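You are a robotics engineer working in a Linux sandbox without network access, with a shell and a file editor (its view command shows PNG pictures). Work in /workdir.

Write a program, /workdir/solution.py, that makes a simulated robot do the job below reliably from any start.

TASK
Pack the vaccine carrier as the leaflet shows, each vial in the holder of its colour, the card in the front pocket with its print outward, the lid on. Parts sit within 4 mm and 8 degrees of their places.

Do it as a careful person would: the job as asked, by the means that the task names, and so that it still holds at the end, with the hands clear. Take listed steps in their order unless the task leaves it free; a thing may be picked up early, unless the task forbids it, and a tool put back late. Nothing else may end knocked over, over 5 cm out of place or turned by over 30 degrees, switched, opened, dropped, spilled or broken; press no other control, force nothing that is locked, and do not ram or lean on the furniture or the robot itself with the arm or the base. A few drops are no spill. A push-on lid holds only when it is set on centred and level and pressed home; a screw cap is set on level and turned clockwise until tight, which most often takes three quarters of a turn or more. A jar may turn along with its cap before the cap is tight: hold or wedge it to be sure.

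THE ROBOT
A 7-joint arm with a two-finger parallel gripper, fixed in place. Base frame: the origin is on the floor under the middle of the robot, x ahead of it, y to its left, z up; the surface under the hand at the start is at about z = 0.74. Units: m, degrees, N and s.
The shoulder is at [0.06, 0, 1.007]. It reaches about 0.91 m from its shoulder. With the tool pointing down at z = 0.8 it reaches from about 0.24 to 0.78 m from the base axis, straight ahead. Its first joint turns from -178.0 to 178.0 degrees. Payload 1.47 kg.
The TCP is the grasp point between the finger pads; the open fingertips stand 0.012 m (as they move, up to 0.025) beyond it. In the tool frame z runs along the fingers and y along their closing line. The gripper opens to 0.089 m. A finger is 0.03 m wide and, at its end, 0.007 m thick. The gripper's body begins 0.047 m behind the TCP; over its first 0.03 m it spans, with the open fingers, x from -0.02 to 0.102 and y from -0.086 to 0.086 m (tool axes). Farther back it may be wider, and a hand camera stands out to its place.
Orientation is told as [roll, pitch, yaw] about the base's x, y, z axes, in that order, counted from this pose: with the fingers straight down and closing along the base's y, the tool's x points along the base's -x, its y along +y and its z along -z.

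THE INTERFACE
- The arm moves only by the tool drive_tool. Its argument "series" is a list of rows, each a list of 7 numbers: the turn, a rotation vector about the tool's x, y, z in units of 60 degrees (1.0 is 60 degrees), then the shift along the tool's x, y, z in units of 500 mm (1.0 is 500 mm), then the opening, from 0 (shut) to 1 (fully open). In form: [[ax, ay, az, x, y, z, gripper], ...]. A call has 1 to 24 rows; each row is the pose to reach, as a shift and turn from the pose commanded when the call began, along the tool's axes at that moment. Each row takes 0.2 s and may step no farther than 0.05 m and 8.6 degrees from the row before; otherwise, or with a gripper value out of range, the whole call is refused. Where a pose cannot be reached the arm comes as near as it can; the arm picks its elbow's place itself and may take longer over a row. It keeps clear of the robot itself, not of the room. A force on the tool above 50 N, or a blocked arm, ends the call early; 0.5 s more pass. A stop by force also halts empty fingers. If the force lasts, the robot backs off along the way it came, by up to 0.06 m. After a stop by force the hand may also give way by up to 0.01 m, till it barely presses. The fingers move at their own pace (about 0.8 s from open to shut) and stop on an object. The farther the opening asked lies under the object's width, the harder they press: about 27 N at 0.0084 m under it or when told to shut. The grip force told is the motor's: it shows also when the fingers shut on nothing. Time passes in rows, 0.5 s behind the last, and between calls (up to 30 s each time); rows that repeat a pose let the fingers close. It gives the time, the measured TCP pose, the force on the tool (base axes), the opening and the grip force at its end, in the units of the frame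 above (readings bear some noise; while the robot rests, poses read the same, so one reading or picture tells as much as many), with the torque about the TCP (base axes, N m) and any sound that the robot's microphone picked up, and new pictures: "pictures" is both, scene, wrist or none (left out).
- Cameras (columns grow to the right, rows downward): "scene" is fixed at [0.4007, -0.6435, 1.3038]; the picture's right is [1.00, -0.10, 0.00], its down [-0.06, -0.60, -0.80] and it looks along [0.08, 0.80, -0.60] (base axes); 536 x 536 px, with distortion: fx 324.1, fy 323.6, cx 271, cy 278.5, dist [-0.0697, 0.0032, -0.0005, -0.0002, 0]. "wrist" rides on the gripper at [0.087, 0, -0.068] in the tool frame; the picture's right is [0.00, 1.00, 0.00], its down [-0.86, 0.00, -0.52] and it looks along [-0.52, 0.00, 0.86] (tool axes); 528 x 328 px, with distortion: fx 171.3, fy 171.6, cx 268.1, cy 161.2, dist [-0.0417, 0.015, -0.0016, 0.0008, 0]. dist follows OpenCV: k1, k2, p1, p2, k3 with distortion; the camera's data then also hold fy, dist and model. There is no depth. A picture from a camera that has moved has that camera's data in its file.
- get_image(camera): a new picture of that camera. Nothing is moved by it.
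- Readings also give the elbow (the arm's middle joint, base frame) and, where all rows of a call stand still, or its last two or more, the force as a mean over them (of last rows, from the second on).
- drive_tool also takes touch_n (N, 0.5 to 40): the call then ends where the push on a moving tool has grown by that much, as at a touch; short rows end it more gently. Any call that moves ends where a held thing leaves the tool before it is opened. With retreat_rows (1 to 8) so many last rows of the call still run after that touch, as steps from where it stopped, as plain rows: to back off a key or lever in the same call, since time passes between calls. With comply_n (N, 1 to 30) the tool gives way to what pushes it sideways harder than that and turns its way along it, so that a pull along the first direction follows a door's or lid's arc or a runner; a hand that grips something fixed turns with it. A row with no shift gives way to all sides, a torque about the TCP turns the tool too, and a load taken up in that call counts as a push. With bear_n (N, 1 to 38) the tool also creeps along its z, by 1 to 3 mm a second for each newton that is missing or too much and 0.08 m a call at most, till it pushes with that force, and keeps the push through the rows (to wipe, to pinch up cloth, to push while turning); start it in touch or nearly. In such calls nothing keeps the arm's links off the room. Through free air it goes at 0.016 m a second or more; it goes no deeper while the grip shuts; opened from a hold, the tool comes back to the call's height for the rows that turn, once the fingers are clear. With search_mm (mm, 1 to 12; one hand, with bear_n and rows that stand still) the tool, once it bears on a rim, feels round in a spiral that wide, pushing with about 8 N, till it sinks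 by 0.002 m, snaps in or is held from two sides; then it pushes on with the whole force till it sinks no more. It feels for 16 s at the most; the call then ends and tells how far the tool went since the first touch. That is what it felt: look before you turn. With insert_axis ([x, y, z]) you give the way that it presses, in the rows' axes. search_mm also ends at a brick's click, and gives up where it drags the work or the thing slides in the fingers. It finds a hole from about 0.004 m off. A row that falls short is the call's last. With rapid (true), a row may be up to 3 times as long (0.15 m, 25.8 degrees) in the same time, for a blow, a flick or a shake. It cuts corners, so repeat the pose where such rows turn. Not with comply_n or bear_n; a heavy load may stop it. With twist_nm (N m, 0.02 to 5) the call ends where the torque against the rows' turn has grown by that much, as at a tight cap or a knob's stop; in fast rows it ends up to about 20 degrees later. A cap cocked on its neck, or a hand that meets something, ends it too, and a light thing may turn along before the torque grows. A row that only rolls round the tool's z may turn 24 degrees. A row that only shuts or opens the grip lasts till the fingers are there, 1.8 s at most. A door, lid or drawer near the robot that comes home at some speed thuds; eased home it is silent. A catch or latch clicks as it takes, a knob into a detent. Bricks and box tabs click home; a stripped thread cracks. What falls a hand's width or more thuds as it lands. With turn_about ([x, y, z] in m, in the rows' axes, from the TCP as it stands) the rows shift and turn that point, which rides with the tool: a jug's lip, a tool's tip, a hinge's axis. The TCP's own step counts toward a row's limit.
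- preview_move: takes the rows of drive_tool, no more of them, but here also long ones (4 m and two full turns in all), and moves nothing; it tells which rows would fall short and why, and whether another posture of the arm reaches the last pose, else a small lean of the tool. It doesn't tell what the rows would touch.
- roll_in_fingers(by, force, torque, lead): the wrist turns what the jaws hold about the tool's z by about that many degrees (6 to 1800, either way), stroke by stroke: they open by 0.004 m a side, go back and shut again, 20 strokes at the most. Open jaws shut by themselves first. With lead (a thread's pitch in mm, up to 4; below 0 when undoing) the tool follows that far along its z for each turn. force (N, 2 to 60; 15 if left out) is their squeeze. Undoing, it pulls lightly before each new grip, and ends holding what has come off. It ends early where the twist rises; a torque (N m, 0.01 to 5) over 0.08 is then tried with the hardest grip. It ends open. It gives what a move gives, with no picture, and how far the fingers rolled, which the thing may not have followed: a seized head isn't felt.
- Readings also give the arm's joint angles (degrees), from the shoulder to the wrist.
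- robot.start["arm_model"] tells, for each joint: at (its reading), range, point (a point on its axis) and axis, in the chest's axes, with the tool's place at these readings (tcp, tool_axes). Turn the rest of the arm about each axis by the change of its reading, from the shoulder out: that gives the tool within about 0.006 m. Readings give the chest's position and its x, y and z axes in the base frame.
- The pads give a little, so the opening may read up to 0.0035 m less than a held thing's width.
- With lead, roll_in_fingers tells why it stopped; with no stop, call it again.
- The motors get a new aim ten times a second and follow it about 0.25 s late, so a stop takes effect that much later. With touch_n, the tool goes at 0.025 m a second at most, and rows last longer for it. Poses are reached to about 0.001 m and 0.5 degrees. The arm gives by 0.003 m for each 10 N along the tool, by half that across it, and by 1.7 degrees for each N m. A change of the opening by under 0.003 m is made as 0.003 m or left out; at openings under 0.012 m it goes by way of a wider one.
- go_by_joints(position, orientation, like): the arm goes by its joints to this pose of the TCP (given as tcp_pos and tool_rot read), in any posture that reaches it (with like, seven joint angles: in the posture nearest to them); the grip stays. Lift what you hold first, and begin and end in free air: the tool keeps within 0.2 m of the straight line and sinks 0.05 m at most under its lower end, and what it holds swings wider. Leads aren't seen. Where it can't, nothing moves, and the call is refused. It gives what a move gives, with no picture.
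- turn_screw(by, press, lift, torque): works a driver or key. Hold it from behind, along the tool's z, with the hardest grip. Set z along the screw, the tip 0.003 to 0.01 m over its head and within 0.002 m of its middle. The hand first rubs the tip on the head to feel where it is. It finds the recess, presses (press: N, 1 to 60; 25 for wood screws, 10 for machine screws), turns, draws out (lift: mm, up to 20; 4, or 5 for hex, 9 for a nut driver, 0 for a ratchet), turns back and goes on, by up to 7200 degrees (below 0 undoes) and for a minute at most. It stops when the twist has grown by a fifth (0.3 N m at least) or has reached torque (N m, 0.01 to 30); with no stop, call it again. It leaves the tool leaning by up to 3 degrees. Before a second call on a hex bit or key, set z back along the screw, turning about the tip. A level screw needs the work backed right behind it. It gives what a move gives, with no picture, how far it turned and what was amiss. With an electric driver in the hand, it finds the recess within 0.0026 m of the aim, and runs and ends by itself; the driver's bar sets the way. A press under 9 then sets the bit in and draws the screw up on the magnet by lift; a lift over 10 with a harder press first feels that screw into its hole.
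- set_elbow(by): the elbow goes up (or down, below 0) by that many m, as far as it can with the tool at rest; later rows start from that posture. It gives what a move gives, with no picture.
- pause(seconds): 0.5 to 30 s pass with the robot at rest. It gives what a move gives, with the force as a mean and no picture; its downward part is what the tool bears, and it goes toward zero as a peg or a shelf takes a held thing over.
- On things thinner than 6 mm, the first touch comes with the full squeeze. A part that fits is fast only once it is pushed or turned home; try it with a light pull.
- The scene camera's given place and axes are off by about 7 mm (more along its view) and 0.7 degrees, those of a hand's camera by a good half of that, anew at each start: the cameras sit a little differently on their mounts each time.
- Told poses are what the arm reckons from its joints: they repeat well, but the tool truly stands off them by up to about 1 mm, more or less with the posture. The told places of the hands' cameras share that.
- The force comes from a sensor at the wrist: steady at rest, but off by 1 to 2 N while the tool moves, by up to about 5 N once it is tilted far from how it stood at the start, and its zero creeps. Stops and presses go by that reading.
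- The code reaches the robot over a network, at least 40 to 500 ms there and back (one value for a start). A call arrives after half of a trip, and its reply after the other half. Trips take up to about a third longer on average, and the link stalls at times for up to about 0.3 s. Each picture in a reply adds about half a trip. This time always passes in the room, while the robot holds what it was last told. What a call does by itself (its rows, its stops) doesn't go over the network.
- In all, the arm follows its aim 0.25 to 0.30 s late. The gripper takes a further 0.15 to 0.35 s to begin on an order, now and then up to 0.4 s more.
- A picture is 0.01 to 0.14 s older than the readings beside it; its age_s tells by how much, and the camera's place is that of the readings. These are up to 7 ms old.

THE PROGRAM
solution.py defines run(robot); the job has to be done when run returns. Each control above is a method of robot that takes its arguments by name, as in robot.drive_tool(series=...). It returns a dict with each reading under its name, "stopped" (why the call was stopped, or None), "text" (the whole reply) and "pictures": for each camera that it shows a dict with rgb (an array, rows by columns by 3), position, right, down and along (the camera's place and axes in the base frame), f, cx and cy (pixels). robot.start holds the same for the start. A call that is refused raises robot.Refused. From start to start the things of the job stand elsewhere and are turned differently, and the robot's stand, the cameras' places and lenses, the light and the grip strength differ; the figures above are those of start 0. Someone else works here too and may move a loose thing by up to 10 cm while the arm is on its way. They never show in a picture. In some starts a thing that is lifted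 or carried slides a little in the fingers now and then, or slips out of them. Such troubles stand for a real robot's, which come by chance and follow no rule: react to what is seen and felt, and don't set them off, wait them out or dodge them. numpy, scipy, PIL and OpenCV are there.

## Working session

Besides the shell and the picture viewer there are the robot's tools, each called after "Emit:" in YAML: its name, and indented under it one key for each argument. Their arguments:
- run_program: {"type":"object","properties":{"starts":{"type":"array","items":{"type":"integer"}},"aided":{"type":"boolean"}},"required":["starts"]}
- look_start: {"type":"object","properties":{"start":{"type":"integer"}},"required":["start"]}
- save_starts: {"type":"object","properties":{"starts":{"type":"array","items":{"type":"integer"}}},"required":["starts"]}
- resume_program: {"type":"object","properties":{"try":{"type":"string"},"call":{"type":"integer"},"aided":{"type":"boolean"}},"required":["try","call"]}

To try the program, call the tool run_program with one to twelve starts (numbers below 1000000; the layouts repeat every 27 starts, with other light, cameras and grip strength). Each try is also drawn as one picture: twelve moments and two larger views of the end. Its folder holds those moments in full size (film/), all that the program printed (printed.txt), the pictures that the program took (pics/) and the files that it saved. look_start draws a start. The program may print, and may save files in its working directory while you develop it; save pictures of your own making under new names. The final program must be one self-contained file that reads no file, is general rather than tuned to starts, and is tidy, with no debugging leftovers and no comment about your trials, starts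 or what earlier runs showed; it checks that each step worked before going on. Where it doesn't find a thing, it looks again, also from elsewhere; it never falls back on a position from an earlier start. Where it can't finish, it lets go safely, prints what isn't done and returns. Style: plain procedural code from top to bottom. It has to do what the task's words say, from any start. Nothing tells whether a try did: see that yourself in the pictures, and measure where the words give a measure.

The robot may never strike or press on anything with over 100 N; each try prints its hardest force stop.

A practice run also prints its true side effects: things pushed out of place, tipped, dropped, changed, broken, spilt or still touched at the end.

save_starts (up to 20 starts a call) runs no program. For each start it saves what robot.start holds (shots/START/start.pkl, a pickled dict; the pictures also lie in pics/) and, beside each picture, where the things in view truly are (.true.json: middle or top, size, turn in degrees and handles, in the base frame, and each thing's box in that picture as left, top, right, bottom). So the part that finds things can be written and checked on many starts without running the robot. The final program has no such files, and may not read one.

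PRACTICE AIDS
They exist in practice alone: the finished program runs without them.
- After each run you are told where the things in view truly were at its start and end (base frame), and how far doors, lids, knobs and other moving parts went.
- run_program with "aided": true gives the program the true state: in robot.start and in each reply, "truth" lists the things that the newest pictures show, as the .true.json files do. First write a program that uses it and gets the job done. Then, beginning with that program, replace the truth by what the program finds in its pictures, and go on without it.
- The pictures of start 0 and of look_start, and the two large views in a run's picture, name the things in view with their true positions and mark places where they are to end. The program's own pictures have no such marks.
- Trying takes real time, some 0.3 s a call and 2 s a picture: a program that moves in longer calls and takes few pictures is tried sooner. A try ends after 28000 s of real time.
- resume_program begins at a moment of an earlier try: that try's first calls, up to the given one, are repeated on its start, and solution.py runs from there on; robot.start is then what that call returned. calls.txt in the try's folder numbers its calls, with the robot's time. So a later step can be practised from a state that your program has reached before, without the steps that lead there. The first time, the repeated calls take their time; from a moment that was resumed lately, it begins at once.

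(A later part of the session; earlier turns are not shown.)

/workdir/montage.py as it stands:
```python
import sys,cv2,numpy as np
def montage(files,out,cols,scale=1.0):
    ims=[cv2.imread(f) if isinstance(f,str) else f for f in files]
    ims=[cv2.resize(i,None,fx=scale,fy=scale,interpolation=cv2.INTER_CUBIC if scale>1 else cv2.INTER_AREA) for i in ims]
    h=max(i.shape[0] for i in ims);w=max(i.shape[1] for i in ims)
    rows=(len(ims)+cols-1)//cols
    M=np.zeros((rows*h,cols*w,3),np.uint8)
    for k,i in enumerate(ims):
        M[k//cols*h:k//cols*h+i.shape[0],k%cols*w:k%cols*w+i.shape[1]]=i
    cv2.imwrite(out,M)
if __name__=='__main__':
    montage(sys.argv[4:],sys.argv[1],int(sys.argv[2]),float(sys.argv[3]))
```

```bash
cd /workdir && grep -n "lid" runs/022_start20/dbg.txt | head -30; ls runs/022_start20; cat vw.py; cat exp4.py
```

```text
15:  search lid [7, 6] 
24:  search lid [9, 8] (0.7692 0.4397 0.7400 y-180.0 t0.0) e0.97 c1.00 n158
397:PLAN lid effort 10.2 [0.761, 0.428, 0.806, 270.018, 30.0, 20.0] [0.669, 0.144, 0.944, 268.34, 30.0, 20.0]
401:  fit refit lid [92] (0.7698 0.4403 0.7389 y179.8 t0.0) e1.00 c1.00 n81 d [-0.6, -0.6, -1.1] [0.0, 0.0, -0.2]
403:  fit pick lid [93] (0.7696 0.4402 0.7389 y179.8 t0.0) e0.93 c1.00 n70 d [0.2, 0.2, 0.0] [0.0, 0.0, 0.0]
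404:  fit refit lid [92, 93] (0.7697 0.4402 0.7392 y179.9 t0.0) e0.93 c1.00 n151 d [0.1, 0.1, 0.3] [0.0, 0.0, 0.0]
406:PRINT Setback: the lid cannot be reached: the fingers met something.
410:  search lid [94, 95, 96] (0.7662 0.4395 0.7395 y-0.5 t0.0) e0.91 c1.00 n211
411:PLAN lid effort 9.9 [0.758, 0.428, 0.806, 269.457, 30.0, 20.0] [0.67, 0.145, 0.944, 268.282, 30.0, 20.0]
415:  fit refit lid [98] (0.7667 0.4401 0.7389 y-0.5 t0.0) e1.00 c1.00 n80 d [0.5, 0.6, -0.6] [0.0, 0.0, 0.0]
417:  fit pick lid [99] (0.7664 0.4397 0.7389 y-0.6 t0.0) e0.94 c1.00 n70 d [-0.3, -0.4, 0.0] [0.0, 0.0, -0.0]
418:  fit refit lid [98, 99] (0.7665 0.4398 0.7393 y-0.5 t0.0) e0.92 c1.00 n151 d [-0.2, -0.2, 0.3] [0.0, 0.0, 0.0]
420:PRINT Setback: the lid cannot be reached: the fingers met something.
424:  search lid [100, 101, 102] (0.7637 0.4393 0.7397 y-0.8 t0.0) e0.94 c1.00 n213
425:PLAN lid effort 9.4 [0.757, 0.427, 0.807, 269.205, 30.0, 15.0] [0.672, 0.144, 0.945, 268.312, 30.0, 15.0]
429:  fit refit lid [104] (0.7640 0.4400 0.7387 y-0.8 t0.0) e1.00 c1.00 n80 d [0.3, 0.7, -1.0] [0.0, 0.0, -0.0]
431:  fit pick lid [105] (0.7641 0.4398 0.7392 y-0.8 t0.0) e0.86 c1.00 n72 d [0.1, -0.3, 0.5] [0.0, 0.0, 0.0]
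432:  fit refit lid [104, 105] (0.7640 0.4399 0.7392 y-0.8 t0.0) e0.95 c1.00 n152 d [0.1, -0.2, 0.5] [0.0, 0.0, 0.0]
435:PRINT Setback: the lid slipped out of the fingers.
439:  search lid [106, 107, 108] (0.7681 0.4391 0.7396 y170.9 t0.0) e0.93 c1.00 n208
440:PLAN lid effort 8.9 [0.76, 0.428, 0.807, 260.927, 30.0, 15.0] [0.672, 0.144, 0.945, 268.313, 30.0, 15.0]
444:  fit refit lid [110] (0.7683 0.4394 0.7387 y170.9 t0.0) e1.00 c1.00 n82 d [-0.2, -0.4, -0.8] [0.0, 0.0, -0.1]
446:  fit pick lid [111] (0.7722 0.4388 0.7419 y170.8 t0.0) e0.21 c0.71 n72 d [-3.9, -0.0, 3.1] [0.0, 0.0, -0.0]
447:PRINT Setback: the lid is not where it was.
451:  search lid [112, 113, 114] (0.7787 0.4673 0.7395 y171.0 t0.0) e0.93 c1.00 n219
452:PLAN lid effort 12.3 [0.766, 0.458, 0.805, 260.978, 30.0, 25.0] [0.667, 0.145, 0.943, 268.286, 30.0, 25.0]
456:  fit refit lid [116] (0.7790 0.4676 0.7391 y171.0 t0.0) e1.00 c1.00 n81 d [-0.3, -0.3, -0.5] [0.0, 0.0, -0.0]
458:  fit pick lid [117] (0.7790 0.4673 0.7389 y170.9 t0.0) e0.91 c1.00 n66 d [-0.0, 0.3, -0.2] [0.0, 0.0, -0.1]
459:  fit refit lid [116, 117] (0.7790 0.4674 0.7390 y170.9 t0.0) e0.95 c1.00 n147 d [-0.0, 0.1, -0.0] [0.0, 0.0, -0.0]
461:PRINT Setback: the lid cannot be reached: the fingers met something.
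calls.txt
dbg.txt
film
film.png
log.pkl
pics
printed.txt
solution.py
from dev import *
# python3 vw.py run ids cols scale x0 y0 x1 y1 [o]  -> v/a.png ; o = overlay the state at that look
D,V=load(sys.argv[1]);ims=[];sc=float(sys.argv[4]);x0,y0,x1,y1=[int(int(a)*sc) for a in sys.argv[5:9]]
for i in map(int,sys.argv[2].split(',')):
    im=canvas(V[i],sc)
    if len(sys.argv)>9:
        STATE.update(D['log'][i]['state'])
        for t in STATE['things']: overlay(im,V[i],t['kind'],t['pose'],boxes_of(others(t)),sc)
    im=im[y0:y1,x0:x1].copy();cv2.putText(im,str(i),(4,20),0,.7,(0,255,255),2);ims.append(im)
montage(ims,'v/a.png',int(sys.argv[3]))
def named(kind): return next(t for t in STATE['things'] if t['kind']==kind)
def experiment(robot):
    global FOAM_SQUEEZE
    begin(robot);persist(find_carrier);persist(survey)
    kind,place=leaflet_steps()[-3];pl=dict(place,base=STATE['carrier'])
    for k in range(8):
        FOAM_SQUEEZE=(.06,.075)[k%2]
        try:
            free_hand();dbg('TRY',FOAM_SQUEEZE);t=next_part(kind,pl);pick(t);fit_held(t,look());line_up(t,pl);lower(t,pl,(0,0));put_back(t)
            glide(raised(STATE['tool'],.03));t2=dict(t,pose=STATE['tool']@t['hold']);dbg('empty',merit(fit_held(t2,look())))
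        except RuntimeError as e: print('failed',FOAM_SQUEEZE,e)
    FOAM_SQUEEZE=.06
    print(persist(pack,kind,place))
```

```bash
cd /workdir && python3 vw.py 022_start20 92,93,116,117 2 1.5 0 0 528 328 o; sed -n 395,408p runs/022_start20/dbg.txt; sed -n 455,475p runs/022_start20/calls.txt | cut -c1-400; for f in runs/02[012]_start*/dbg.txt; do echo $f; grep -h "PLAN lid" $f; done
```

```text
  fit seated card [90] (0.5490 0.1594 0.7928 y-1.9 t0.1) e0.97 c1.00 n36 d [-0.8, 0.6, 0.4] [0.0, -0.1, -0.2]
SEATED card True 
PLAN lid effort 10.2 [0.761, 0.428, 0.806, 270.018, 30.0, 20.0] [0.669, 0.144, 0.944, 268.34, 30.0, 20.0]
LOOK 91 watch call 455 [0.678, 0.08, 0.992, 269.7, 19.9, -0.2] q [-22, 33, 32, 75, 3, 74, -85]
  fit track_carrier carrier [91] (0.6786 0.1561 0.7393 y-1.7 t0.0) e1.00 c0.89 n94 d [0.3, 1.0, -0.0] [0.0, 0.0, -0.1]
LOOK 92 pick/watch call 458 [0.72, 0.346, 0.908, 270.0, 30.0, 20.1] q [3, 43, 29, 85, -1, 26, -64]
  fit refit lid [92] (0.7698 0.4403 0.7389 y179.8 t0.0) e1.00 c1.00 n81 d [-0.6, -0.6, -1.1] [0.0, 0.0, -0.2]
LOOK 93 pick call 463 [0.762, 0.428, 0.84, 269.9, 30.3, 20.2] q [17, 66, 24, 54, -6, 31, -59]
  fit pick lid [93] (0.7696 0.4402 0.7389 y179.8 t0.0) e0.93 c1.00 n70 d [0.2, 0.2, 0.0] [0.0, 0.0, 0.0]
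  fit refit lid [92, 93] (0.7697 0.4402 0.7392 y179.9 t0.0) e0.93 c1.00 n151 d [0.1, 0.1, 0.3] [0.0, 0.0, 0.0]
  drive 465 {'touch_n': 4} t 931.5 stop stopped in row 10: the force on the tool changed by as much  err 0.0021 [0.7611, 0.4279, 0.8075] F [0.1, -0.4, 0.3] w 0.0308 
PRINT Setback: the lid cannot be reached: the fingers met something.
LOOK 94 next_part/survey/views_from/watch call 469 [0.702, 0.398, 0.945, 211.8, 19.8, -0.2] q [28, 47, 6, 59, -5, 55, 2]
LOOK 95 next_part/survey/views_from/watch call 472 [0.576, 0.468, 0.956, 146.9, 10.0, 0.0] q [49, 52, -8, 42, -4, 84, 78]
455 909.2 s drive_tool
456 909.4 s get_image
457 912.5 s drive_tool
458 912.8 s get_image
459 916.1 s drive_tool
460 918.2 s drive_tool
461 918.4 s get_image
462 920.2 s drive_tool
463 922.4 s drive_tool
464 924.7 s drive_tool
465 927.2 s drive_tool
466 927.4 s get_image
467 928.9 s drive_tool
468 931.5 s drive_tool
469 934.0 s drive_tool
470 938.0 s drive_tool
471 939.4 s drive_tool
472 939.6 s get_image
473 941.0 s drive_tool
474 944.7 s drive_tool
475 944.9 s get_image
runs/020_start10/dbg.txt
runs/020_start6/dbg.txt
runs/020_start9/dbg.txt
runs/021_start10/dbg.txt
PLAN lid effort 8.1 [0.714, 0.477, 0.808, 269.956, 30.0, 15.0] [0.641, 0.177, 0.946, 269.553, 30.0, 15.0]
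runs/021_start13/dbg.txt
PLAN lid effort 1.5 [0.669, 0.383, 0.81, 269.973, 15.0, 0.0] [0.605, 0.088, 0.948, 271.723, 15.0, 0.0]
runs/021_start15/dbg.txt
PLAN lid effort 2.0 [0.662, 0.427, 0.809, 269.28, 25.0, 0.0] [0.598, 0.143, 0.947, 272.293, 25.0, 0.0]
runs/021_start16/dbg.txt
PLAN lid effort 9.2 [0.757, 0.419, 0.808, 270.596, 30.0, 15.0] [0.687, 0.141, 0.946, 267.219, 30.0, 15.0]
runs/021_start21/dbg.txt
PLAN lid effort 4.3 [0.718, 0.373, 0.808, 272.9, 30.0, 5.0] [0.598, 0.085, 0.947, 266.123, 30.0, 5.0]
runs/021_start9/dbg.txt
PLAN lid effort 6.2 [0.758, 0.329, 0.807, 270.176, 30.0, 10.0] [0.677, 0.036, 0.946, 272.8, 30.0, 10.0]
runs/022_start18/dbg.txt
PLAN lid effort 4.2 [0.718, 0.373, 0.811, 271.36, 30.0, 5.0] [0.665, 0.087, 0.947, 272.205, 30.0, 5.0]
runs/022_start19/dbg.txt
PLAN lid effort 6.7 [0.766, 0.327, 0.808, 270.157, 30.0, 10.0] [0.679, 0.031, 0.945, 272.19, 30.0, 10.0]
runs/022_start20/dbg.txt
PLAN lid effort 10.2 [0.761, 0.428, 0.806, 270.018, 30.0, 20.0] [0.669, 0.144, 0.944, 268.34, 30.0, 20.0]
PLAN lid effort 9.9 [0.758, 0.428, 0.806, 269.457, 30.0, 20.0] [0.67, 0.145, 0.944, 268.282, 30.0, 20.0]
PLAN lid effort 9.4 [0.757, 0.427, 0.807, 269.205, 30.0, 15.0] [0.672, 0.144, 0.945, 268.312, 30.0, 15.0]
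PLAN lid effort 8.9 [0.76, 0.428, 0.807, 260.927, 30.0, 15.0] [0.672, 0.144, 0.945, 268.313, 30.0, 15.0]
PLAN lid effort 12.3 [0.766, 0.458, 0.805, 260.978, 30.0, 25.0] [0.667, 0.145, 0.943, 268.286, 30.0, 25.0]
PLAN lid effort 12.1 [0.764, 0.458, 0.805, 260.749, 30.0, 25.0] [0.667, 0.145, 0.943, 268.292, 30.0, 25.0]
PLAN lid effort 11.2 [0.764, 0.457, 0.806, 260.478, 30.0, 20.0] [0.669, 0.144, 0.944, 268.301, 30.0, 20.0]
runs/022_start21/dbg.txt
PLAN lid effort 4.2 [0.718, 0.373, 0.809, 272.854, 30.0, 5.0] [0.598, 0.085, 0.947, 266.29, 30.0, 5.0]
PLAN lid effort 4.1 [0.726, 0.368, 0.808, 267.715, 30.0, 0.0] [0.6, 0.086, 0.947, 266.136, 30.0, 0.0]
runs/022_start22/dbg.txt
PLAN lid effort 2.6 [0.719, 0.327, 0.809, 269.899, 30.0, 0.0] [0.664, 0.041, 0.947, 269.118, 30.0, 0.0]
runs/022_start23/dbg.txt
PLAN lid effort 8.3 [0.764, 0.378, 0.806, 269.896, 30.0, 15.0] [0.703, 0.087, 0.945, 274.089, 30.0, 15.0]
runs/022_start24/dbg.txt
PLAN lid effort 2.7 [0.72, 0.327, 0.809, 269.871, 30.0, 0.0] [0.675, 0.032, 0.947, 270.646, 30.0, -0.0]
runs/022_start25/dbg.txt
PLAN lid effort 4.0 [0.667, 0.477, 0.807, 270.001, 30.0, 5.0] [0.615, 0.183, 0.946, 274.413, 30.0, 5.0]
```

View /workdir/v/a.png

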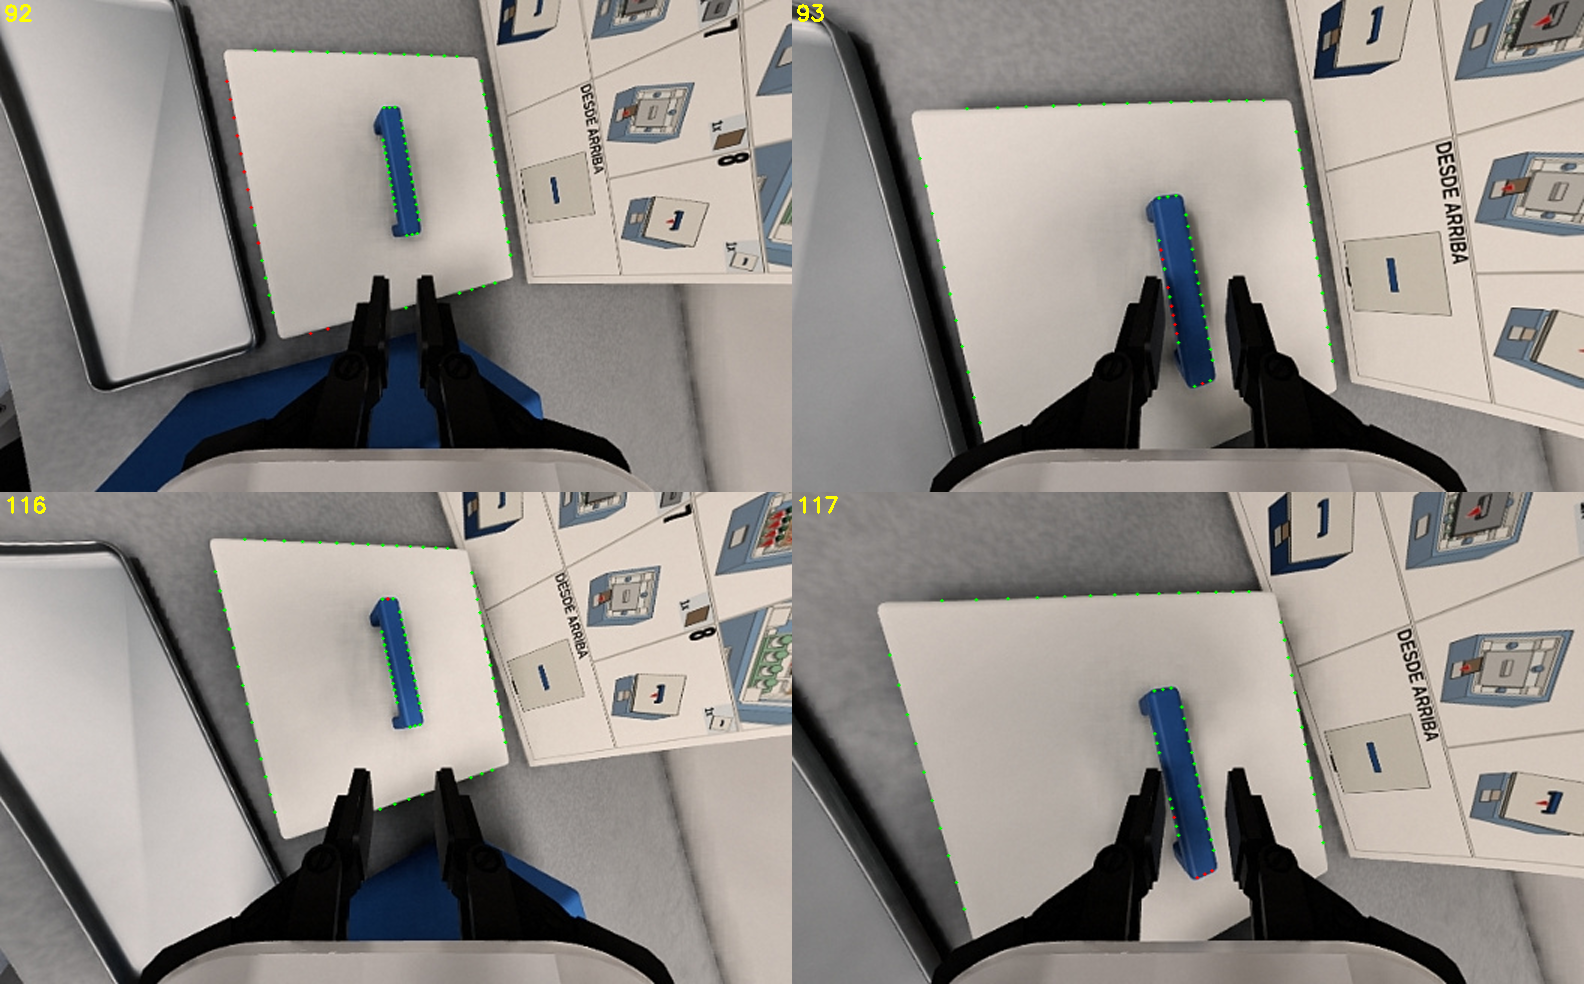

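```bash
cd /workdir && for s in 021_start10 021_start16 021_start9 022_start19 022_start23 022_start18; do echo $s; awk '/PLAN lid/{f=1} f' runs/$s/dbg.txt | grep -E "PICKED|fit_held|LOWERED|line_up|drive" | cut -c1-170; done; cat dev.py | head -40
```

```text
021_start10
  drive 453 {'touch_n': 4} t 876.8 stop  err 0.0003 [0.7134, 0.4777, 0.8074] F [0.5, -0.1, 1.1] w 0.0313 
PICKED lid 0.0179 26.9 [-0.5, 0.1, -2.4]
LOOK 90 put/line_up call 458 [0.641, 0.177, 1.014, 269.1, 30.3, 14.5] q [-18, 12, 30, 105, 27, 46, -91]
  fit fit_held lid [90] (0.6591 0.1877 0.9465 y171.3 t13.4) e0.95 c0.86 n58 d [-11.4, 1.0, -0.1] [0.5, 13.5, -8.0]
LOOK 91 put/line_up call 462 [0.648, 0.177, 0.971, 269.5, 30.6, -1.1] q [-16, 28, 28, 88, 20, 64, -88]
  fit fit_held lid [91] (0.6474 0.1901 0.9015 y179.8 t0.1) e0.97 c0.71 n59 d [0.5, -0.1, -0.1] [-0.0, -0.1, 0.1]
  drive 465 {'touch_n': 3.5} t 899.2 stop  err 0.0007 [0.6521, 0.1772, 0.9611] F [-0.7, 0.0, -2.3] w 0.0179 
  drive 466 {'touch_n': 3.5} t 900.8 stop  err 0.0004 [0.648, 0.1764, 0.9609] F [-0.7, 0.2, -2.3] w 0.0179 
  drive 467 {'touch_n': 3.5} t 902.2 stop  err 0.0003 [0.6478, 0.1769, 0.9565] F [-0.5, 0.0, -2.6] w 0.0179 
  drive 468 {'touch_n': 3.5} t 905.2 stop stopped in row 12: the force on the tool changed by as much  err 0.0047 [0.6473, 0.1763, 0.9483] F [-0.7, 0.0, -1.3] w 0.0179 
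LOWERED lid True (0, 0) depth -0.3 [-0.7, 0.0, -1.3] (-0.0002 -0.0001 0.1382 y-179.9 t0.3)
  drive 476 {'touch_n': 3} t 919.5 stop stopped in row 15: the force on the tool changed by as much  err 0.0080 [0.6481, 0.1893, 0.9682] F [-0.7, 0.1, 0.9] w 0.0 
  drive 477 {'bear_n': 36, 'comply_n': 3} t 923.2 stop  err 0.0005 [0.6482, 0.1897, 0.968] F [-2.7, -0.5, 36.7] w 0.0 
  drive 478 {} t 925.8 stop  err 0.0310 [0.6445, 0.1876, 0.9873] F [-0.5, 0.1, -0.1] w 0.0 [4.2, 30.8, 19.9, 73.2, -10.6, 78.5, -65.7]
021_start16
  drive 452 {'touch_n': 4} t 841.7 stop  err 0.0013 [0.7573, 0.4191, 0.8083] F [1.1, -0.6, 0.2] w 0.0312 
PICKED lid 0.0179 27.7 [0.4, -0.8, -3.4]
LOOK 90 put/line_up call 458 [0.686, 0.141, 1.016, 267.1, 30.2, 14.8] q [-10, 19, 18, 95, 27, 49, -92]
  fit fit_held lid [90] (0.7047 0.1508 0.9469 y169.2 t13.7) e0.98 c1.00 n51 d [-11.0, 1.9, 0.2] [1.0, 13.8, -7.9]
LOOK 91 put/line_up call 462 [0.694, 0.14, 0.972, 267.3, 31.3, -0.7] q [-10, 35, 18, 75, 22, 70, -90]
  fit fit_held lid [91] (0.6946 0.1530 0.9017 y177.5 t0.3) e0.94 c0.71 n51 d [-0.1, -0.4, 0.2] [-0.0, -0.1, 0.1]
  drive 465 {'touch_n': 3.5} t 864.1 stop  err 0.0010 [0.6982, 0.1403, 0.9625] F [0.6, -0.4, -3.1] w 0.0179 
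  drive 466 {'touch_n': 3.5} t 865.5 stop  err 0.0002 [0.6942, 0.1402, 0.9617] F [0.4, -0.7, -3.7] w 0.0179 
  drive 467 {'touch_n': 3.5} t 867.0 stop  err 0.0002 [0.6938, 0.1399, 0.9574] F [0.5, -0.5, -3.3] w 0.0179 
  drive 468 {'touch_n': 3.5} t 870.1 stop stopped in row 13: the force on the tool changed by as much  err 0.0045 [0.6941, 0.1397, 0.9489] F [0.5, -0.5, -2.9] w 0.0179 
LOWERED lid True (0, 0) depth -0.5 [0.5, -0.5, -2.9] (0.0004 -0.0007 0.1380 y180.0 t0.2)
  drive 476 {'touch_n': 3} t 884.2 stop stopped in row 16: the force on the tool changed by as much  err 0.0082 [0.6946, 0.1527, 0.9682] F [0.2, -0.5, 0.4] w 0.0 
  drive 477 {'bear_n': 36, 'comply_n': 3} t 887.8 stop  err 0.0006 [0.694, 0.1528, 0.968] F [-1.2, -1.1, 35.9] w 0.0 
  drive 478 {} t 890.4 stop  err 0.0328 [0.6912, 0.1521, 0.9853] F [0.6, -0.3, -1.1] w 0.0 [8.8, 40.0, 8.7, 57.3, -5.9, 84.0, -70.9]
021_start9
  drive 450 {'touch_n': 4} t 874.9 stop  err 0.0006 [0.759, 0.3287, 0.8075] F [0.7, 1.2, -0.7] w 0.0308 
PICKED lid 0.018 27.6 [0.9, 1.1, -3.5]
LOOK 89 put/line_up call 456 [0.678, 0.036, 1.0, 273.1, 30.5, 10.1] q [-3, 24, -5, 86, 36, 69, -111]
  fit fit_held lid [89] (0.6876 0.0493 0.9318 y178.1 t7.7) e0.98 c1.00 n57 d [-6.3, -0.1, 0.3] [0.3, 7.7, -4.5]
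LOOK 90 put/line_up call 460 [0.681, 0.036, 0.97, 273.0, 30.9, 1.3] q [-5, 33, -4, 75, 33, 80, -109]
  fit fit_held lid [90] (0.6811 0.0493 0.9013 y-177.5 t0.3) e0.95 c1.00 n57 d [0.1, -0.1, -0.1] [-0.0, 0.1, -0.0]
  drive 463 {'touch_n': 3.5} t 897.9 stop  err 0.0005 [0.6855, 0.0358, 0.9593] F [0.4, 0.9, -3.3] w 0.018 
  drive 464 {'touch_n': 3.5} t 899.3 stop  err 0.0003 [0.6821, 0.0353, 0.9596] F [0.2, 0.9, -3.2] w 0.018 
  drive 465 {'touch_n': 3.5} t 900.8 stop  err 0.0006 [0.6816, 0.0351, 0.956] F [0.3, 1.1, -3.3] w 0.018 
  drive 466 {'touch_n': 3.5} t 903.9 stop stopped in row 12: the force on the tool changed by as much  err 0.0051 [0.6811, 0.0353, 0.9476] F [0.9, 1.0, -2.4] w 0.018 
LOWERED lid True (0, 0) depth 0.0 [0.9, 1.0, -2.4] (-0.0003 -0.0003 0.1385 y179.8 t0.2)
  drive 474 {'touch_n': 3} t 918.4 stop stopped in row 16: the force on the tool changed by as much  err 0.0080 [0.6812, 0.0486, 0.9682] F [1.6, 1.3, -0.3] w 0.0 
  drive 475 {'bear_n': 36, 'comply_n': 3} t 922.0 stop  err 0.0005 [0.6816, 0.0484, 0.9679] F [0.8, 1.7, 35.4] w 0.0 
  drive 476 {} t 924.7 stop  err 0.0314 [0.6773, 0.0486, 0.9868] F [1.3, 1.2, -0.7] w 0.0 [12.4, 31.5, -11.7, 71.0, 6.2, 79.0, -91.3]
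022_start19
  drive 499 {'touch_n': 4} t 969.2 stop  err 0.0005 [0.7659, 0.3267, 0.8069] F [0.3, -0.8, 0.7] w 0.0309 
PICKED lid 0.0181 27.4 [0.0, -1.0, -2.6]
LOOK 100 put/line_up call 504 [0.679, 0.031, 1.0, 271.5, 30.4, 9.6] q [2, 24, -13, 86, 39, 71, -112]
  fit fit_held lid [100] (0.6901 0.0440 0.9309 y177.0 t7.4) e0.88 c1.00 n56 d [-6.8, 0.0, -0.3] [0.6, 7.6, -4.7]
LOOK 101 put/line_up call 508 [0.682, 0.029, 0.97, 272.4, 30.5, 1.3] q [1, 34, -14, 74, 38, 82, -112]
  fit fit_held lid [101] (0.6833 0.0417 0.9006 y-177.9 t0.4) e0.82 c1.00 n60 d [-0.3, 0.0, 0.1] [-0.1, 0.0, -0.1]
  drive 511 {'touch_n': 3.5} t 991.0 stop  err 0.0004 [0.6858, 0.0298, 0.9599] F [0.6, -0.6, -2.8] w 0.0181 
  drive 512 {'touch_n': 3.5} t 992.5 stop  err 0.0009 [0.6836, 0.0297, 0.96] F [0.0, -0.9, -2.7] w 0.0181 
  drive 513 {'touch_n': 3.5} t 993.9 stop  err 0.0007 [0.6816, 0.0299, 0.9559] F [0.1, -0.9, -2.8] w 0.0181 
  drive 514 {'touch_n': 3.5} t 997.2 stop stopped in row 13: the force on the tool changed by as much  err 0.0045 [0.6821, 0.0299, 0.9471] F [-0.1, -1.1, -2.2] w 0.0181 
LOWERED lid True (0, 0) depth -0.6 [-0.1, -1.1, -2.2] (-0.0004 -0.0002 0.1379 y-179.9 t0.3)
  drive 522 {'touch_n': 3} t 1011.5 stop stopped in row 15: the force on the tool changed by as much  err 0.0083 [0.6828, 0.0428, 0.9677] F [0.6, -0.1, -0.2] w 0.0 
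  drive 523 {'bear_n': 36, 'comply_n': 3} t 1015.2 stop  err 0.0006 [0.6833, 0.0428, 0.9674] F [-2.5, 0.1, 36.2] w 0.0 
  drive 524 {} t 1017.9 stop  err 0.0312 [0.6794, 0.0434, 0.9865] F [0.8, 0.1, -0.1] w 0.0 [16.4, 32.3, -18.4, 70.7, 9.8, 79.2, -93.3]
022_start23
  drive 671 {'touch_n': 4} t 1201.7 stop  err 0.0004 [0.7642, 0.3772, 0.8067] F [0.1, 0.1, 0.0] w 0.0312 
PICKED lid 0.018 27.7 [-0.3, 0.0, -3.0]
LOOK 131 put/line_up call 676 [0.703, 0.088, 1.013, 274.0, 30.1, 14.5] q [-16, 25, 19, 86, 26, 59, -101]
  fit fit_held lid [131] (0.7182 0.1004 0.9438 y176.6 t11.5) e0.95 c1.00 n58 d [-9.9, 1.0, -0.7] [0.9, 11.6, -7.3]
LOOK 132 put/line_up call 680 [0.709, 0.086, 0.971, 274.5, 31.0, 1.2] q [-14, 41, 18, 64, 20, 78, -98]
  fit fit_held lid [132] (0.7093 0.1001 0.9004 y-176.0 t0.0) e0.95 c1.00 n58 d [-0.0, 0.0, 0.0] [-0.0, -0.0, 0.1]
  drive 683 {'touch_n': 3.5} t 1222.7 stop  err 0.0010 [0.7128, 0.087, 0.961] F [-0.4, -0.2, -3.0] w 0.018 
  drive 684 {'touch_n': 3.5} t 1224.1 stop  err 0.0011 [0.7098, 0.0854, 0.9598] F [-0.4, -0.2, -2.9] w 0.018 
  drive 685 {'touch_n': 3.5} t 1225.5 stop  err 0.0005 [0.7084, 0.0865, 0.9566] F [-0.3, -0.1, -3.0] w 0.018 
  drive 686 {'touch_n': 3.5} t 1228.7 stop stopped in row 13: the force on the tool changed by as much  err 0.0045 [0.7078, 0.0861, 0.9478] F [-0.4, -0.1, -1.6] w 0.018 
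LOWERED lid True (0, 0) depth -0.6 [-0.4, -0.1, -1.6] (-0.0010 0.0000 0.1379 y-180.0 t0.1)
  drive 694 {'touch_n': 3} t 1242.6 stop stopped in row 16: the force on the tool changed by as much  err 0.0085 [0.7082, 0.0999, 0.9677] F [-0.5, -0.3, 0.6] w 0.0 
  drive 695 {'bear_n': 36, 'comply_n': 3} t 1246.2 stop  err 0.0009 [0.709, 0.1003, 0.9675] F [-3.0, -0.7, 37.1] w 0.0 
  drive 696 {} t 1248.8 stop  err 0.0329 [0.7054, 0.0998, 0.9848] F [-0.2, -0.2, -0.3] w 0.0 [4.1, 41.3, 8.8, 55.4, -6.0, 84.6, -82.6]
022_start18
  drive 497 {'touch_n': 4} t 953.8 stop  err 0.0009 [0.7171, 0.3732, 0.8085] F [0.7, -0.3, 0.7] w 0.0308 
PICKED lid 0.018 28.1 [0.9, -0.6, -2.1]
LOOK 101 put/line_up call 502 [0.665, 0.085, 0.985, 272.2, 30.5, 4.8] q [-2, 24, -1, 86, 33, 70, -106]
  fit fit_held lid [101] (0.6691 0.0985 0.9176 y-0.0 t2.7) e0.95 c1.00 n59 d [2.1, 0.4, 0.1] [-0.4, -2.8, -2.0]
LOOK 102 put/line_up call 506 [0.667, 0.085, 0.971, 272.6, 30.9, 1.6] q [-3, 28, 0, 82, 33, 74, -106]
  fit fit_held lid [102] (0.6675 0.0984 0.9025 y1.8 t0.1) e0.95 c1.00 n59 d [0.2, -0.5, -0.6] [0.0, -0.1, -0.1]
  drive 509 {'touch_n': 3.5} t 973.6 stop  err 0.0009 [0.6708, 0.0851, 0.9593] F [0.8, -0.4, -2.0] w 0.018 
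  drive 510 {'touch_n': 3.5} t 975.1 stop  err 0.0005 [0.6683, 0.0842, 0.9597] F [0.7, -0.6, -2.1] w 0.018 
  drive 511 {'touch_n': 3.5} t 976.5 stop  err 0.0004 [0.6672, 0.0848, 0.9554] F [0.6, -0.4, -2.1] w 0.018 
  drive 512 {'touch_n': 3.5} t 979.7 stop stopped in row 13: the force on the tool changed by as much  err 0.0047 [0.6669, 0.0845, 0.9471] F [0.6, -0.8, -0.9] w 0.018 
LOWERED lid True (0, 0) depth -0.3 [0.6, -0.8, -0.9] (-0.0006 0.0001 0.1382 y-0.0 t0.2)
  drive 520 {'touch_n': 3} t 993.6 stop stopped in row 16: the force on the tool changed by as much  err 0.0078 [0.6675, 0.098, 0.9688] F [-0.4, 0.0, 1.2] w 0.0 
  drive 521 {'bear_n': 36, 'comply_n': 3} t 997.3 stop  err 0.0005 [0.6679, 0.0981, 0.9686] F [-2.5, -0.6, 36.0] w 0.0 
  drive 522 {} t 999.9 stop  err 0.0313 [0.6636, 0.0974, 0.9876] F [0.0, 0.0, 0.1] w 0.0 [12.7, 29.3, -4.8, 73.8, 2.0, 78.1, -84.1]
import pickle,time,glob,json,sys,cv2,numpy as np
from montage import montage
for f in sorted(glob.glob('/workdir/src/[a-z]_*.py')): exec(compile(open(f).read(),f,'exec'))
STATE.update(mount=np.eye(4),things=[])
NOBOX=np.zeros((0,5,3))
def tool_from(r): return frame(*r['tcp_pos'],*r['tool_rot'][::-1])@DOWN
def oldviews(path): return [make_view(c,tool_from(r),r['width']) for t,c,r in pickle.load(open(path,'rb'))]
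def canvas(view,sc): return cv2.resize(np.clip(view['rgb'],0,255).astype(np.uint8)[:,:,::-1],None,fx=sc,fy=sc,interpolation=cv2.INTER_CUBIC)
def dot(im,p,sc,col,r=1.2): cv2.circle(im,tuple(int(v) for v in ((p+.5)*sc-.5)*8),int(r*8),col,-1,cv2.LINE_AA,3)
def overlay(im,view,kind,pose,rest,sc):
    e,pts,off,pull=trace(view,kind,pose,rest,1.5)
    for p,o in zip(project(view,pts)[0],off): dot(im,p,sc,(0,255,0) if abs(o)<.7 else (0,0,255) if np.isfinite(o) else (255,0,255))
def crop(im,view,pose,sc,w=140,h=110,z=.04):
    c=project(view,apply(pose,[[0,0,z]]))[0][0]
    x=int(np.clip(c[0]-w/2,0,528-w)*sc);y=int(np.clip(c[1]-h/2,0,328-h)*sc)
    return im[y:y+int(h*sc),x:x+int(w*sc)]
def show(view,kind,pose,rest=NOBOX,sc=3,w=140,h=110,text='',z=.04):
    im=canvas(view,sc);overlay(im,view,kind,pose,rest,sc);im=crop(im,view,pose,sc,w,h,z).copy()
    cv2.putText(im,text,(4,16),0,.5,(0,255,255),1);return im
def ps(T): return '(%.4f %.4f %.4f y%.1f t%.1f)'%(*T[:3,3],yaw_of(T),tilt_of(T))
def rs(r): return ps(r['pose'])+' e%.2f c%.2f n%d'%(r['edges'],r['colour'],r['seen'])
def load(run):
    D=pickle.load(open(f'/workdir/runs/{run}/log.pkl','rb'))
    STATE.update(D['end'])
    for l in D['log']:
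        if np.ndim(l['pic']['rgb'])<3: l['pic']['rgb']=cv2.imdecode(l['pic']['rgb'],1)[:,:,::-1]
    V=[dict(make_view(l['pic'],l['tool'],l['width']),id=i) for i,l in enumerate(D['log'])]
    return D,V
def dims(kind,cases,zs=.0005):
    """cases: (mount,pose,views,rest). Fits per group: dz, growth in x, growth in y (mm), with z of each case held."""
    M=MODELS[kind];E0=M['edges'].copy();G=int(E0[-1,GROUP])+1;g=E0[:,GROUP].astype(int)
    def basis(e):
        o=np.zeros((len(e),3,3));o[:,0,2]=1
        n=unit(np.cross(e[:,ALONG],[0,0,1]));vert=e[:,ALONG][:,2]!=0;n[vert]=[0,1,0]
        ref=e[:,POINT] if kind!='x' else 0
        n*=np.sign((n*ref).sum(1)+1e-12)[:,None]
        o[:,1,0]=n[:,0];o[:,2,1]=n[:,1];return o
    tot=np.zeros((G,3));poses=[c[1] for c in cases]
    for span in(3,3,2,1.5,1.5):
        A=[];b=[]
```

```bash
cd /workdir && for s in 23; do grep -n -B14 -A3 "PRINT Setback" runs/022_start$s/dbg.txt | cut -c1-190; done | head -150
```

```text
245-  drive 290 {'touch_n': 3.5} t 534.5 stop stopped in row 13: the force on the tool changed by as much  err 0.0044 [0.6701, 0.1371, 0.8507] F [0.0, -0.2, 0.6] w 0.018 
246-LOWERED green vial True (0, 0) depth -0.6 [0.0, -0.2, 0.6] (-0.0001 0.0462 0.0034 y30.2 t0.2)
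247-LOOK 63 seated call 294 [0.671, 0.138, 0.94, 274.3, 14.9, 0.1] q [-19, 36, 38, 80, -7, 67, -79]
248-  fit track_carrier carrier [63] (0.7081 0.1005 0.7393 y4.0 t0.0) e1.00 c0.88 n79 d [-0.1, -0.2, 0.0] [0.0, 0.0, -0.0]
249-  fit seated green vial [63] (0.6697 0.1433 0.7882 y4.1 t0.1) e0.85 c1.00 n27 d [-0.1, -0.9, 0.7] [-0.0, -0.1, -0.0]
250-SEATED green vial True true-wanted [-0.7, -0.1, 1.0] tilt 0
251-PLAN thermometer effort 3.0 [0.55, -0.251, 0.802, 196.767, 20.0, 0.0] [0.7, 0.1, 0.843, 184.034, 20.0, 0.0]
252-LOOK 64 pick/watch call 297 [0.483, -0.271, 0.918, 196.4, 20.0, 0.2] q [-55, 2, 17, 127, 24, 41, -71]
253-  fit refit thermometer [64] (0.5570 -0.2493 0.7430 y17.1 t0.0) e1.00 c1.00 n50 d [-0.6, -0.6, 0.8] [0.0, 0.0, 0.4]
254-LOOK 65 pick call 302 [0.548, -0.251, 0.838, 197.2, 19.8, 0.0] q [-52, 19, 23, 122, 16, 28, -62]
255-  fit pick thermometer [65] (0.5571 -0.2487 0.7425 y16.8 t0.0) e0.78 c1.00 n50 d [0.3, 0.5, -0.5] [0.0, 0.0, -0.3]
256-  fit refit thermometer [64, 65] (0.5570 -0.2491 0.7419 y16.9 t0.0) e0.88 c1.00 n100 d [0.1, 0.2, -1.2] [0.0, 0.0, -0.2]
257-  drive 303 {} t 553.5 stop  err 0.0056 [0.5515, -0.2509, 0.8293] F [-3.6, 5.3, 8.3] w 0.0636 [-51.6, 20.3, 22.3, 122.7, 16.0, 24.9, -62.2]
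258-  drive 304 {'touch_n': 4} t 554.5 stop stopped in row 2: the force on the tool changed by as much a err 0.0277 [0.5509, -0.2514, 0.8297] F [-2.7, 2.7, 2.9] w 0.0632 
259:PRINT Setback: the thermometer cannot be reached: the fingers met something.
260-LOOK 66 next_part/survey/views_from/watch call 307 [0.485, -0.213, 0.944, 153.4, 20.3, -0.1] q [-51, -10, 24, 138, 8, 31, -6]
261-LOOK 67 next_part/survey/views_from/watch call 309 [0.45, -0.2, 0.956, 76.4, 10.0, 0.2] q [-65, -8, 41, 127, -5, 58, 82]
262-LOOK 68 next_part/survey/views_from/watch call 312 [0.527, -0.289, 0.956, 233.4, 9.9, 0.0] q [-64, 18, 33, 100, 0, 64, -86]
--
320-  drive 379 {'touch_n': 3.5} t 705.7 stop stopped in row 13: the force on the tool changed by as much  err 0.0046 [0.7141, 0.0216, 0.8786] F [-0.3, -0.3, -1.4] w 0.0228 
321-LOWERED pack True (0, 0) depth -0.4 [-0.3, -0.3, -1.4] (0.0002 -0.0854 0.0196 y89.9 t0.0)
322-LOOK 80 seated call 383 [0.713, 0.021, 0.939, 94.2, 9.9, -0.1] q [-8, 41, 23, 66, -25, 78, 101]
323-  fit track_carrier carrier [80] (0.7080 0.0995 0.7392 y4.1 t0.0) e0.97 c1.00 n68 d [-0.4, -0.5, -0.0] [0.0, 0.0, -0.0]
324-  fit seated pack [80] (0.7115 0.0156 0.7587 y94.5 t1.4) e0.92 c1.00 n24 d [1.6, 2.5, -0.5] [1.4, -0.3, 0.4]
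325-SEATED pack True true-wanted [-0.0, 0.8, 0.8] tilt 0
326-PLAN pack effort 2.9 [0.681, -0.136, 0.86, 179.836, 30.0, 0.0] [0.703, 0.169, 0.876, 274.057, 30.0, 0.0]
327-LOOK 81 pick/watch call 385 [0.599, -0.135, 0.964, 179.6, 30.1, 0.0] q [-47, 1, 32, 128, 18, 23, -30]
328-  fit refit pack [81] (0.6971 -0.1370 0.7442 y-0.1 t0.0) e0.77 c1.00 n53 d [0.7, -1.2, 0.9] [0.0, 0.0, 0.1]
329-LOOK 82 pick call 389 [0.682, -0.137, 0.895, 180.1, 29.9, 0.0] q [-40, 24, 27, 114, -8, 16, -11]
330-  fit pick pack [82] (0.6978 -0.1362 0.7439 y0.0 t0.0) e0.49 c1.00 n45 d [0.7, 0.8, -0.3] [0.0, 0.0, 0.1]
331-  fit refit pack [81, 82] (0.6977 -0.1365 0.7426 y-0.1 t0.0) e0.65 c1.00 n98 d [0.6, 0.5, -1.6] [0.0, 0.0, 0.0]
332-  drive 391 {'touch_n': 4} t 724.5 stop  err 0.0009 [0.682, -0.1361, 0.86] F [0.1, 0.1, 0.2] w 0.0352 
333-  drive 393 {} t 727.9 stop stopped in row 6: the held thing left the tool; the commande err 0.1129 [0.6819, -0.1369, 0.9167] F [0.0, 0.1, -0.1] w 0.0088 
334:PRINT Setback: the pack slipped out of the fingers.
335-LOOK 83 next_part/survey/views_from/watch call 396 [0.619, -0.12, 0.945, 167.9, 20.0, -0.3] q [-37, 9, 25, 118, -6, 34, 4]
336-LOOK 84 next_part/survey/views_from/watch call 398 [0.574, -0.087, 0.956, 95.0, 10.3, 0.3] q [-23, 10, 18, 108, -15, 62, 87]
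337-LOOK 85 next_part/survey/views_from/watch call 401 [0.678, -0.183, 0.956, 247.6, 9.8, -0.3] q [-42, 41, 35, 68, -13, 76, -78]
--
377-  drive 450 {'touch_n': 3.5} t 814.1 stop stopped in row 7: the force on the tool changed by as much a err 0.0497 [0.7035, 0.1718, 1.004] F [-0.2, -0.1, -2.2] w 0.0228 
378-LOWERED pack False (-0.0015, 0) depth 125.6 [-0.2, -0.1, -2.2] (-0.0005 0.0851 0.1456 y90.3 t0.4)
379-LOOK 94 put/line_up call 455 [0.705, 0.172, 1.02, 280.9, 30.0, -0.6] q [-14, 54, 48, 43, -8, 90, -83]
380-  TRUTH pack coolant pack tool-frame diff [2.4, -0.5, -1.0] tilt 0 w 0.0228
381-  twist 0.5 true 7.7
382-  fit track_carrier carrier [94] (0.7081 0.1009 0.7393 y4.1 t0.0) e0.87 c1.00 n45 d [0.3, -0.0, 0.0] [0.0, 0.0, 0.0]
383-  drive 458 {'touch_n': 3.5} t 824.5 stop stopped in row 8: the force on the tool changed by as much a err 0.0498 [0.705, 0.1736, 1.0041] F [-0.1, 0.1, -2.1] w 0.0228 
384-LOWERED pack False (0, 0.0015) depth 125.8 [-0.1, 0.1, -2.1] (0.0006 0.0876 0.1458 y89.7 t0.2)
385-LOOK 95 put/line_up call 463 [0.705, 0.172, 1.019, 280.1, 29.9, -0.2] q [-15, 53, 48, 47, -7, 88, -83]
386-  TRUTH pack coolant pack tool-frame diff [2.2, -0.0, -1.3] tilt 0 w 0.0228
387-  twist -0.5 true 7.2
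388-  fit track_carrier carrier [95] (0.7081 0.1011 0.7393 y4.1 t0.0) e0.89 c1.00 n45 d [0.1, 0.2, 0.0] [0.0, 0.0, 0.0]
389-  drive 466 {'touch_n': 3.5} t 834.9 stop stopped in row 8: the force on the tool changed by as much a err 0.0497 [0.7047, 0.1716, 1.004] F [-0.2, 0.0, -2.3] w 0.0228 
390-LOWERED pack False (0, -0.0015) depth 125.6 [-0.2, 0.0, -2.3] (-0.0002 0.0843 0.1456 y90.2 t0.3)
391:PRINT Setback: the pack does not go into its place.
392-  drive 470 {'touch_n': 4} t 847.1 stop  err 0.0008 [0.684, -0.1388, 0.9422] F [0.1, 0.1, -3.1] w 0.0228 
393-  drive 471 {'touch_n': 4} t 851.7 stop  err 0.0006 [0.6834, -0.139, 0.871] F [0.0, 0.1, -3.3] w 0.0228 
394-  drive 472 {'touch_n': 3} t 854.2 stop stopped in row 10: the force on the tool changed by as much  err 0.0122 [0.6835, -0.1392, 0.8651] F [0.3, 0.2, -2.1] w 0.0228 
395-PLAN pack effort 3.0 [0.683, -0.137, 0.858, 180.225, 30.0, 0.0] [0.703, 0.171, 0.876, 274.099, 30.0, 0.0]
396-LOOK 96 pick/watch call 477 [0.6, -0.137, 0.963, 180.1, 30.3, -0.2] q [-49, 1, 34, 128, 19, 23, -31]
397-  fit review pack [96] (0.6988 -0.1376 0.7429 y0.8 t0.0) e0.40 c0.75 n53 d [0.6, -0.8, 1.0] [0.0, 0.0, 0.6]
398-  fit refit pack [96] (0.6988 -0.1376 0.7429 y0.8 t0.0) e0.40 c0.75 n53 d [0.6, -0.8, 1.0] [0.0, 0.0, 0.6]
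399:PRINT Setback: the pack is not where it was.
400-LOOK 97 next_part/survey/views_from/watch call 479 [0.619, -0.12, 0.945, 168.2, 19.9, 0.2] q [-42, 10, 31, 118, -8, 34, 6]
401-LOOK 98 next_part/survey/views_from/watch call 481 [0.575, -0.086, 0.956, 95.0, 9.7, 0.0] q [-28, 10, 23, 108, -15, 62, 88]
402-LOOK 99 next_part/survey/views_from/watch call 484 [0.679, -0.184, 0.956, 247.8, 10.2, 0.1] q [-46, 43, 43, 68, -18, 76, -76]
--
446-  drive 536 {'touch_n': 3.5} t 949.2 stop stopped in row 8: the force on the tool changed by as much a err 0.0504 [0.6995, 0.1705, 1.0038] F [-0.3, 0.1, -2.0] w 0.0228 
447-LOWERED pack False (-0.0015, 0) depth 126.2 [-0.3, 0.1, -2.0] (-0.0014 0.0854 0.1462 y90.1 t0.1)
448-LOOK 109 put/line_up call 541 [0.701, 0.171, 1.019, 265.1, 30.0, -0.1] q [-27, 44, 54, 69, -7, 70, -69]
449-  TRUTH pack coolant pack tool-frame diff [-1.3, -0.7, 1.0] tilt 0 w 0.0228
450-  twist -0.5 true -9.1
451-  fit track_carrier carrier [109] (0.7082 0.1009 0.7394 y4.0 t0.0) e0.89 c1.00 n44 d [0.1, -0.3, 0.0] [0.0, 0.0, -0.0]
452-  drive 544 {'touch_n': 3.5} t 959.2 stop stopped in row 6: the force on the tool changed by as much a err 0.0538 [0.7016, 0.1718, 1.0073] F [0.0, -0.1, -1.8] w 0.0228 
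453-LOWERED pack False (0, 0.0015) depth 129.7 [0.0, -0.1, -1.8] (0.0006 0.0872 0.1497 y90.1 t0.2)
454-LOOK 110 put/line_up call 549 [0.701, 0.17, 1.018, 265.6, 30.0, 0.0] q [-27, 44, 54, 68, -6, 71, -70]
455-  TRUTH pack coolant pack tool-frame diff [-0.9, -0.3, 0.7] tilt 0 w 0.0228
456-  twist 0.0 true -8.0
457-  fit track_carrier carrier [110] (0.7081 0.1009 0.7394 y4.0 t0.0) e0.89 c1.00 n45 d [-0.1, -0.1, 0.0] [0.0, 0.0, 0.0]
458-  drive 552 {'touch_n': 3.5} t 969.2 stop stopped in row 6: the force on the tool changed by as much a err 0.0538 [0.7, 0.1686, 1.0072] F [0.1, 0.0, -1.8] w 0.0228 
459-LOWERED pack False (0, -0.0015) depth 129.6 [0.1, 0.0, -1.8] (-0.0008 0.0843 0.1496 y90.1 t0.3)
460:PRINT Setback: the pack does not go into its place.
461-  drive 556 {'touch_n': 4} t 981.0 stop  err 0.0009 [0.6828, -0.1394, 0.9455] F [0.1, 0.1, -3.0] w 0.0228 
462-  drive 557 {'touch_n': 4} t 985.8 stop  err 0.0008 [0.6825, -0.1384, 0.8699] F [0.2, 0.1, -3.0] w 0.0228 
463-  drive 558 {'touch_n': 3} t 988.4 stop stopped in row 11: the force on the tool changed by as much  err 0.0113 [0.6832, -0.1389, 0.8638] F [0.5, 0.1, -1.7] w 0.0228 
```

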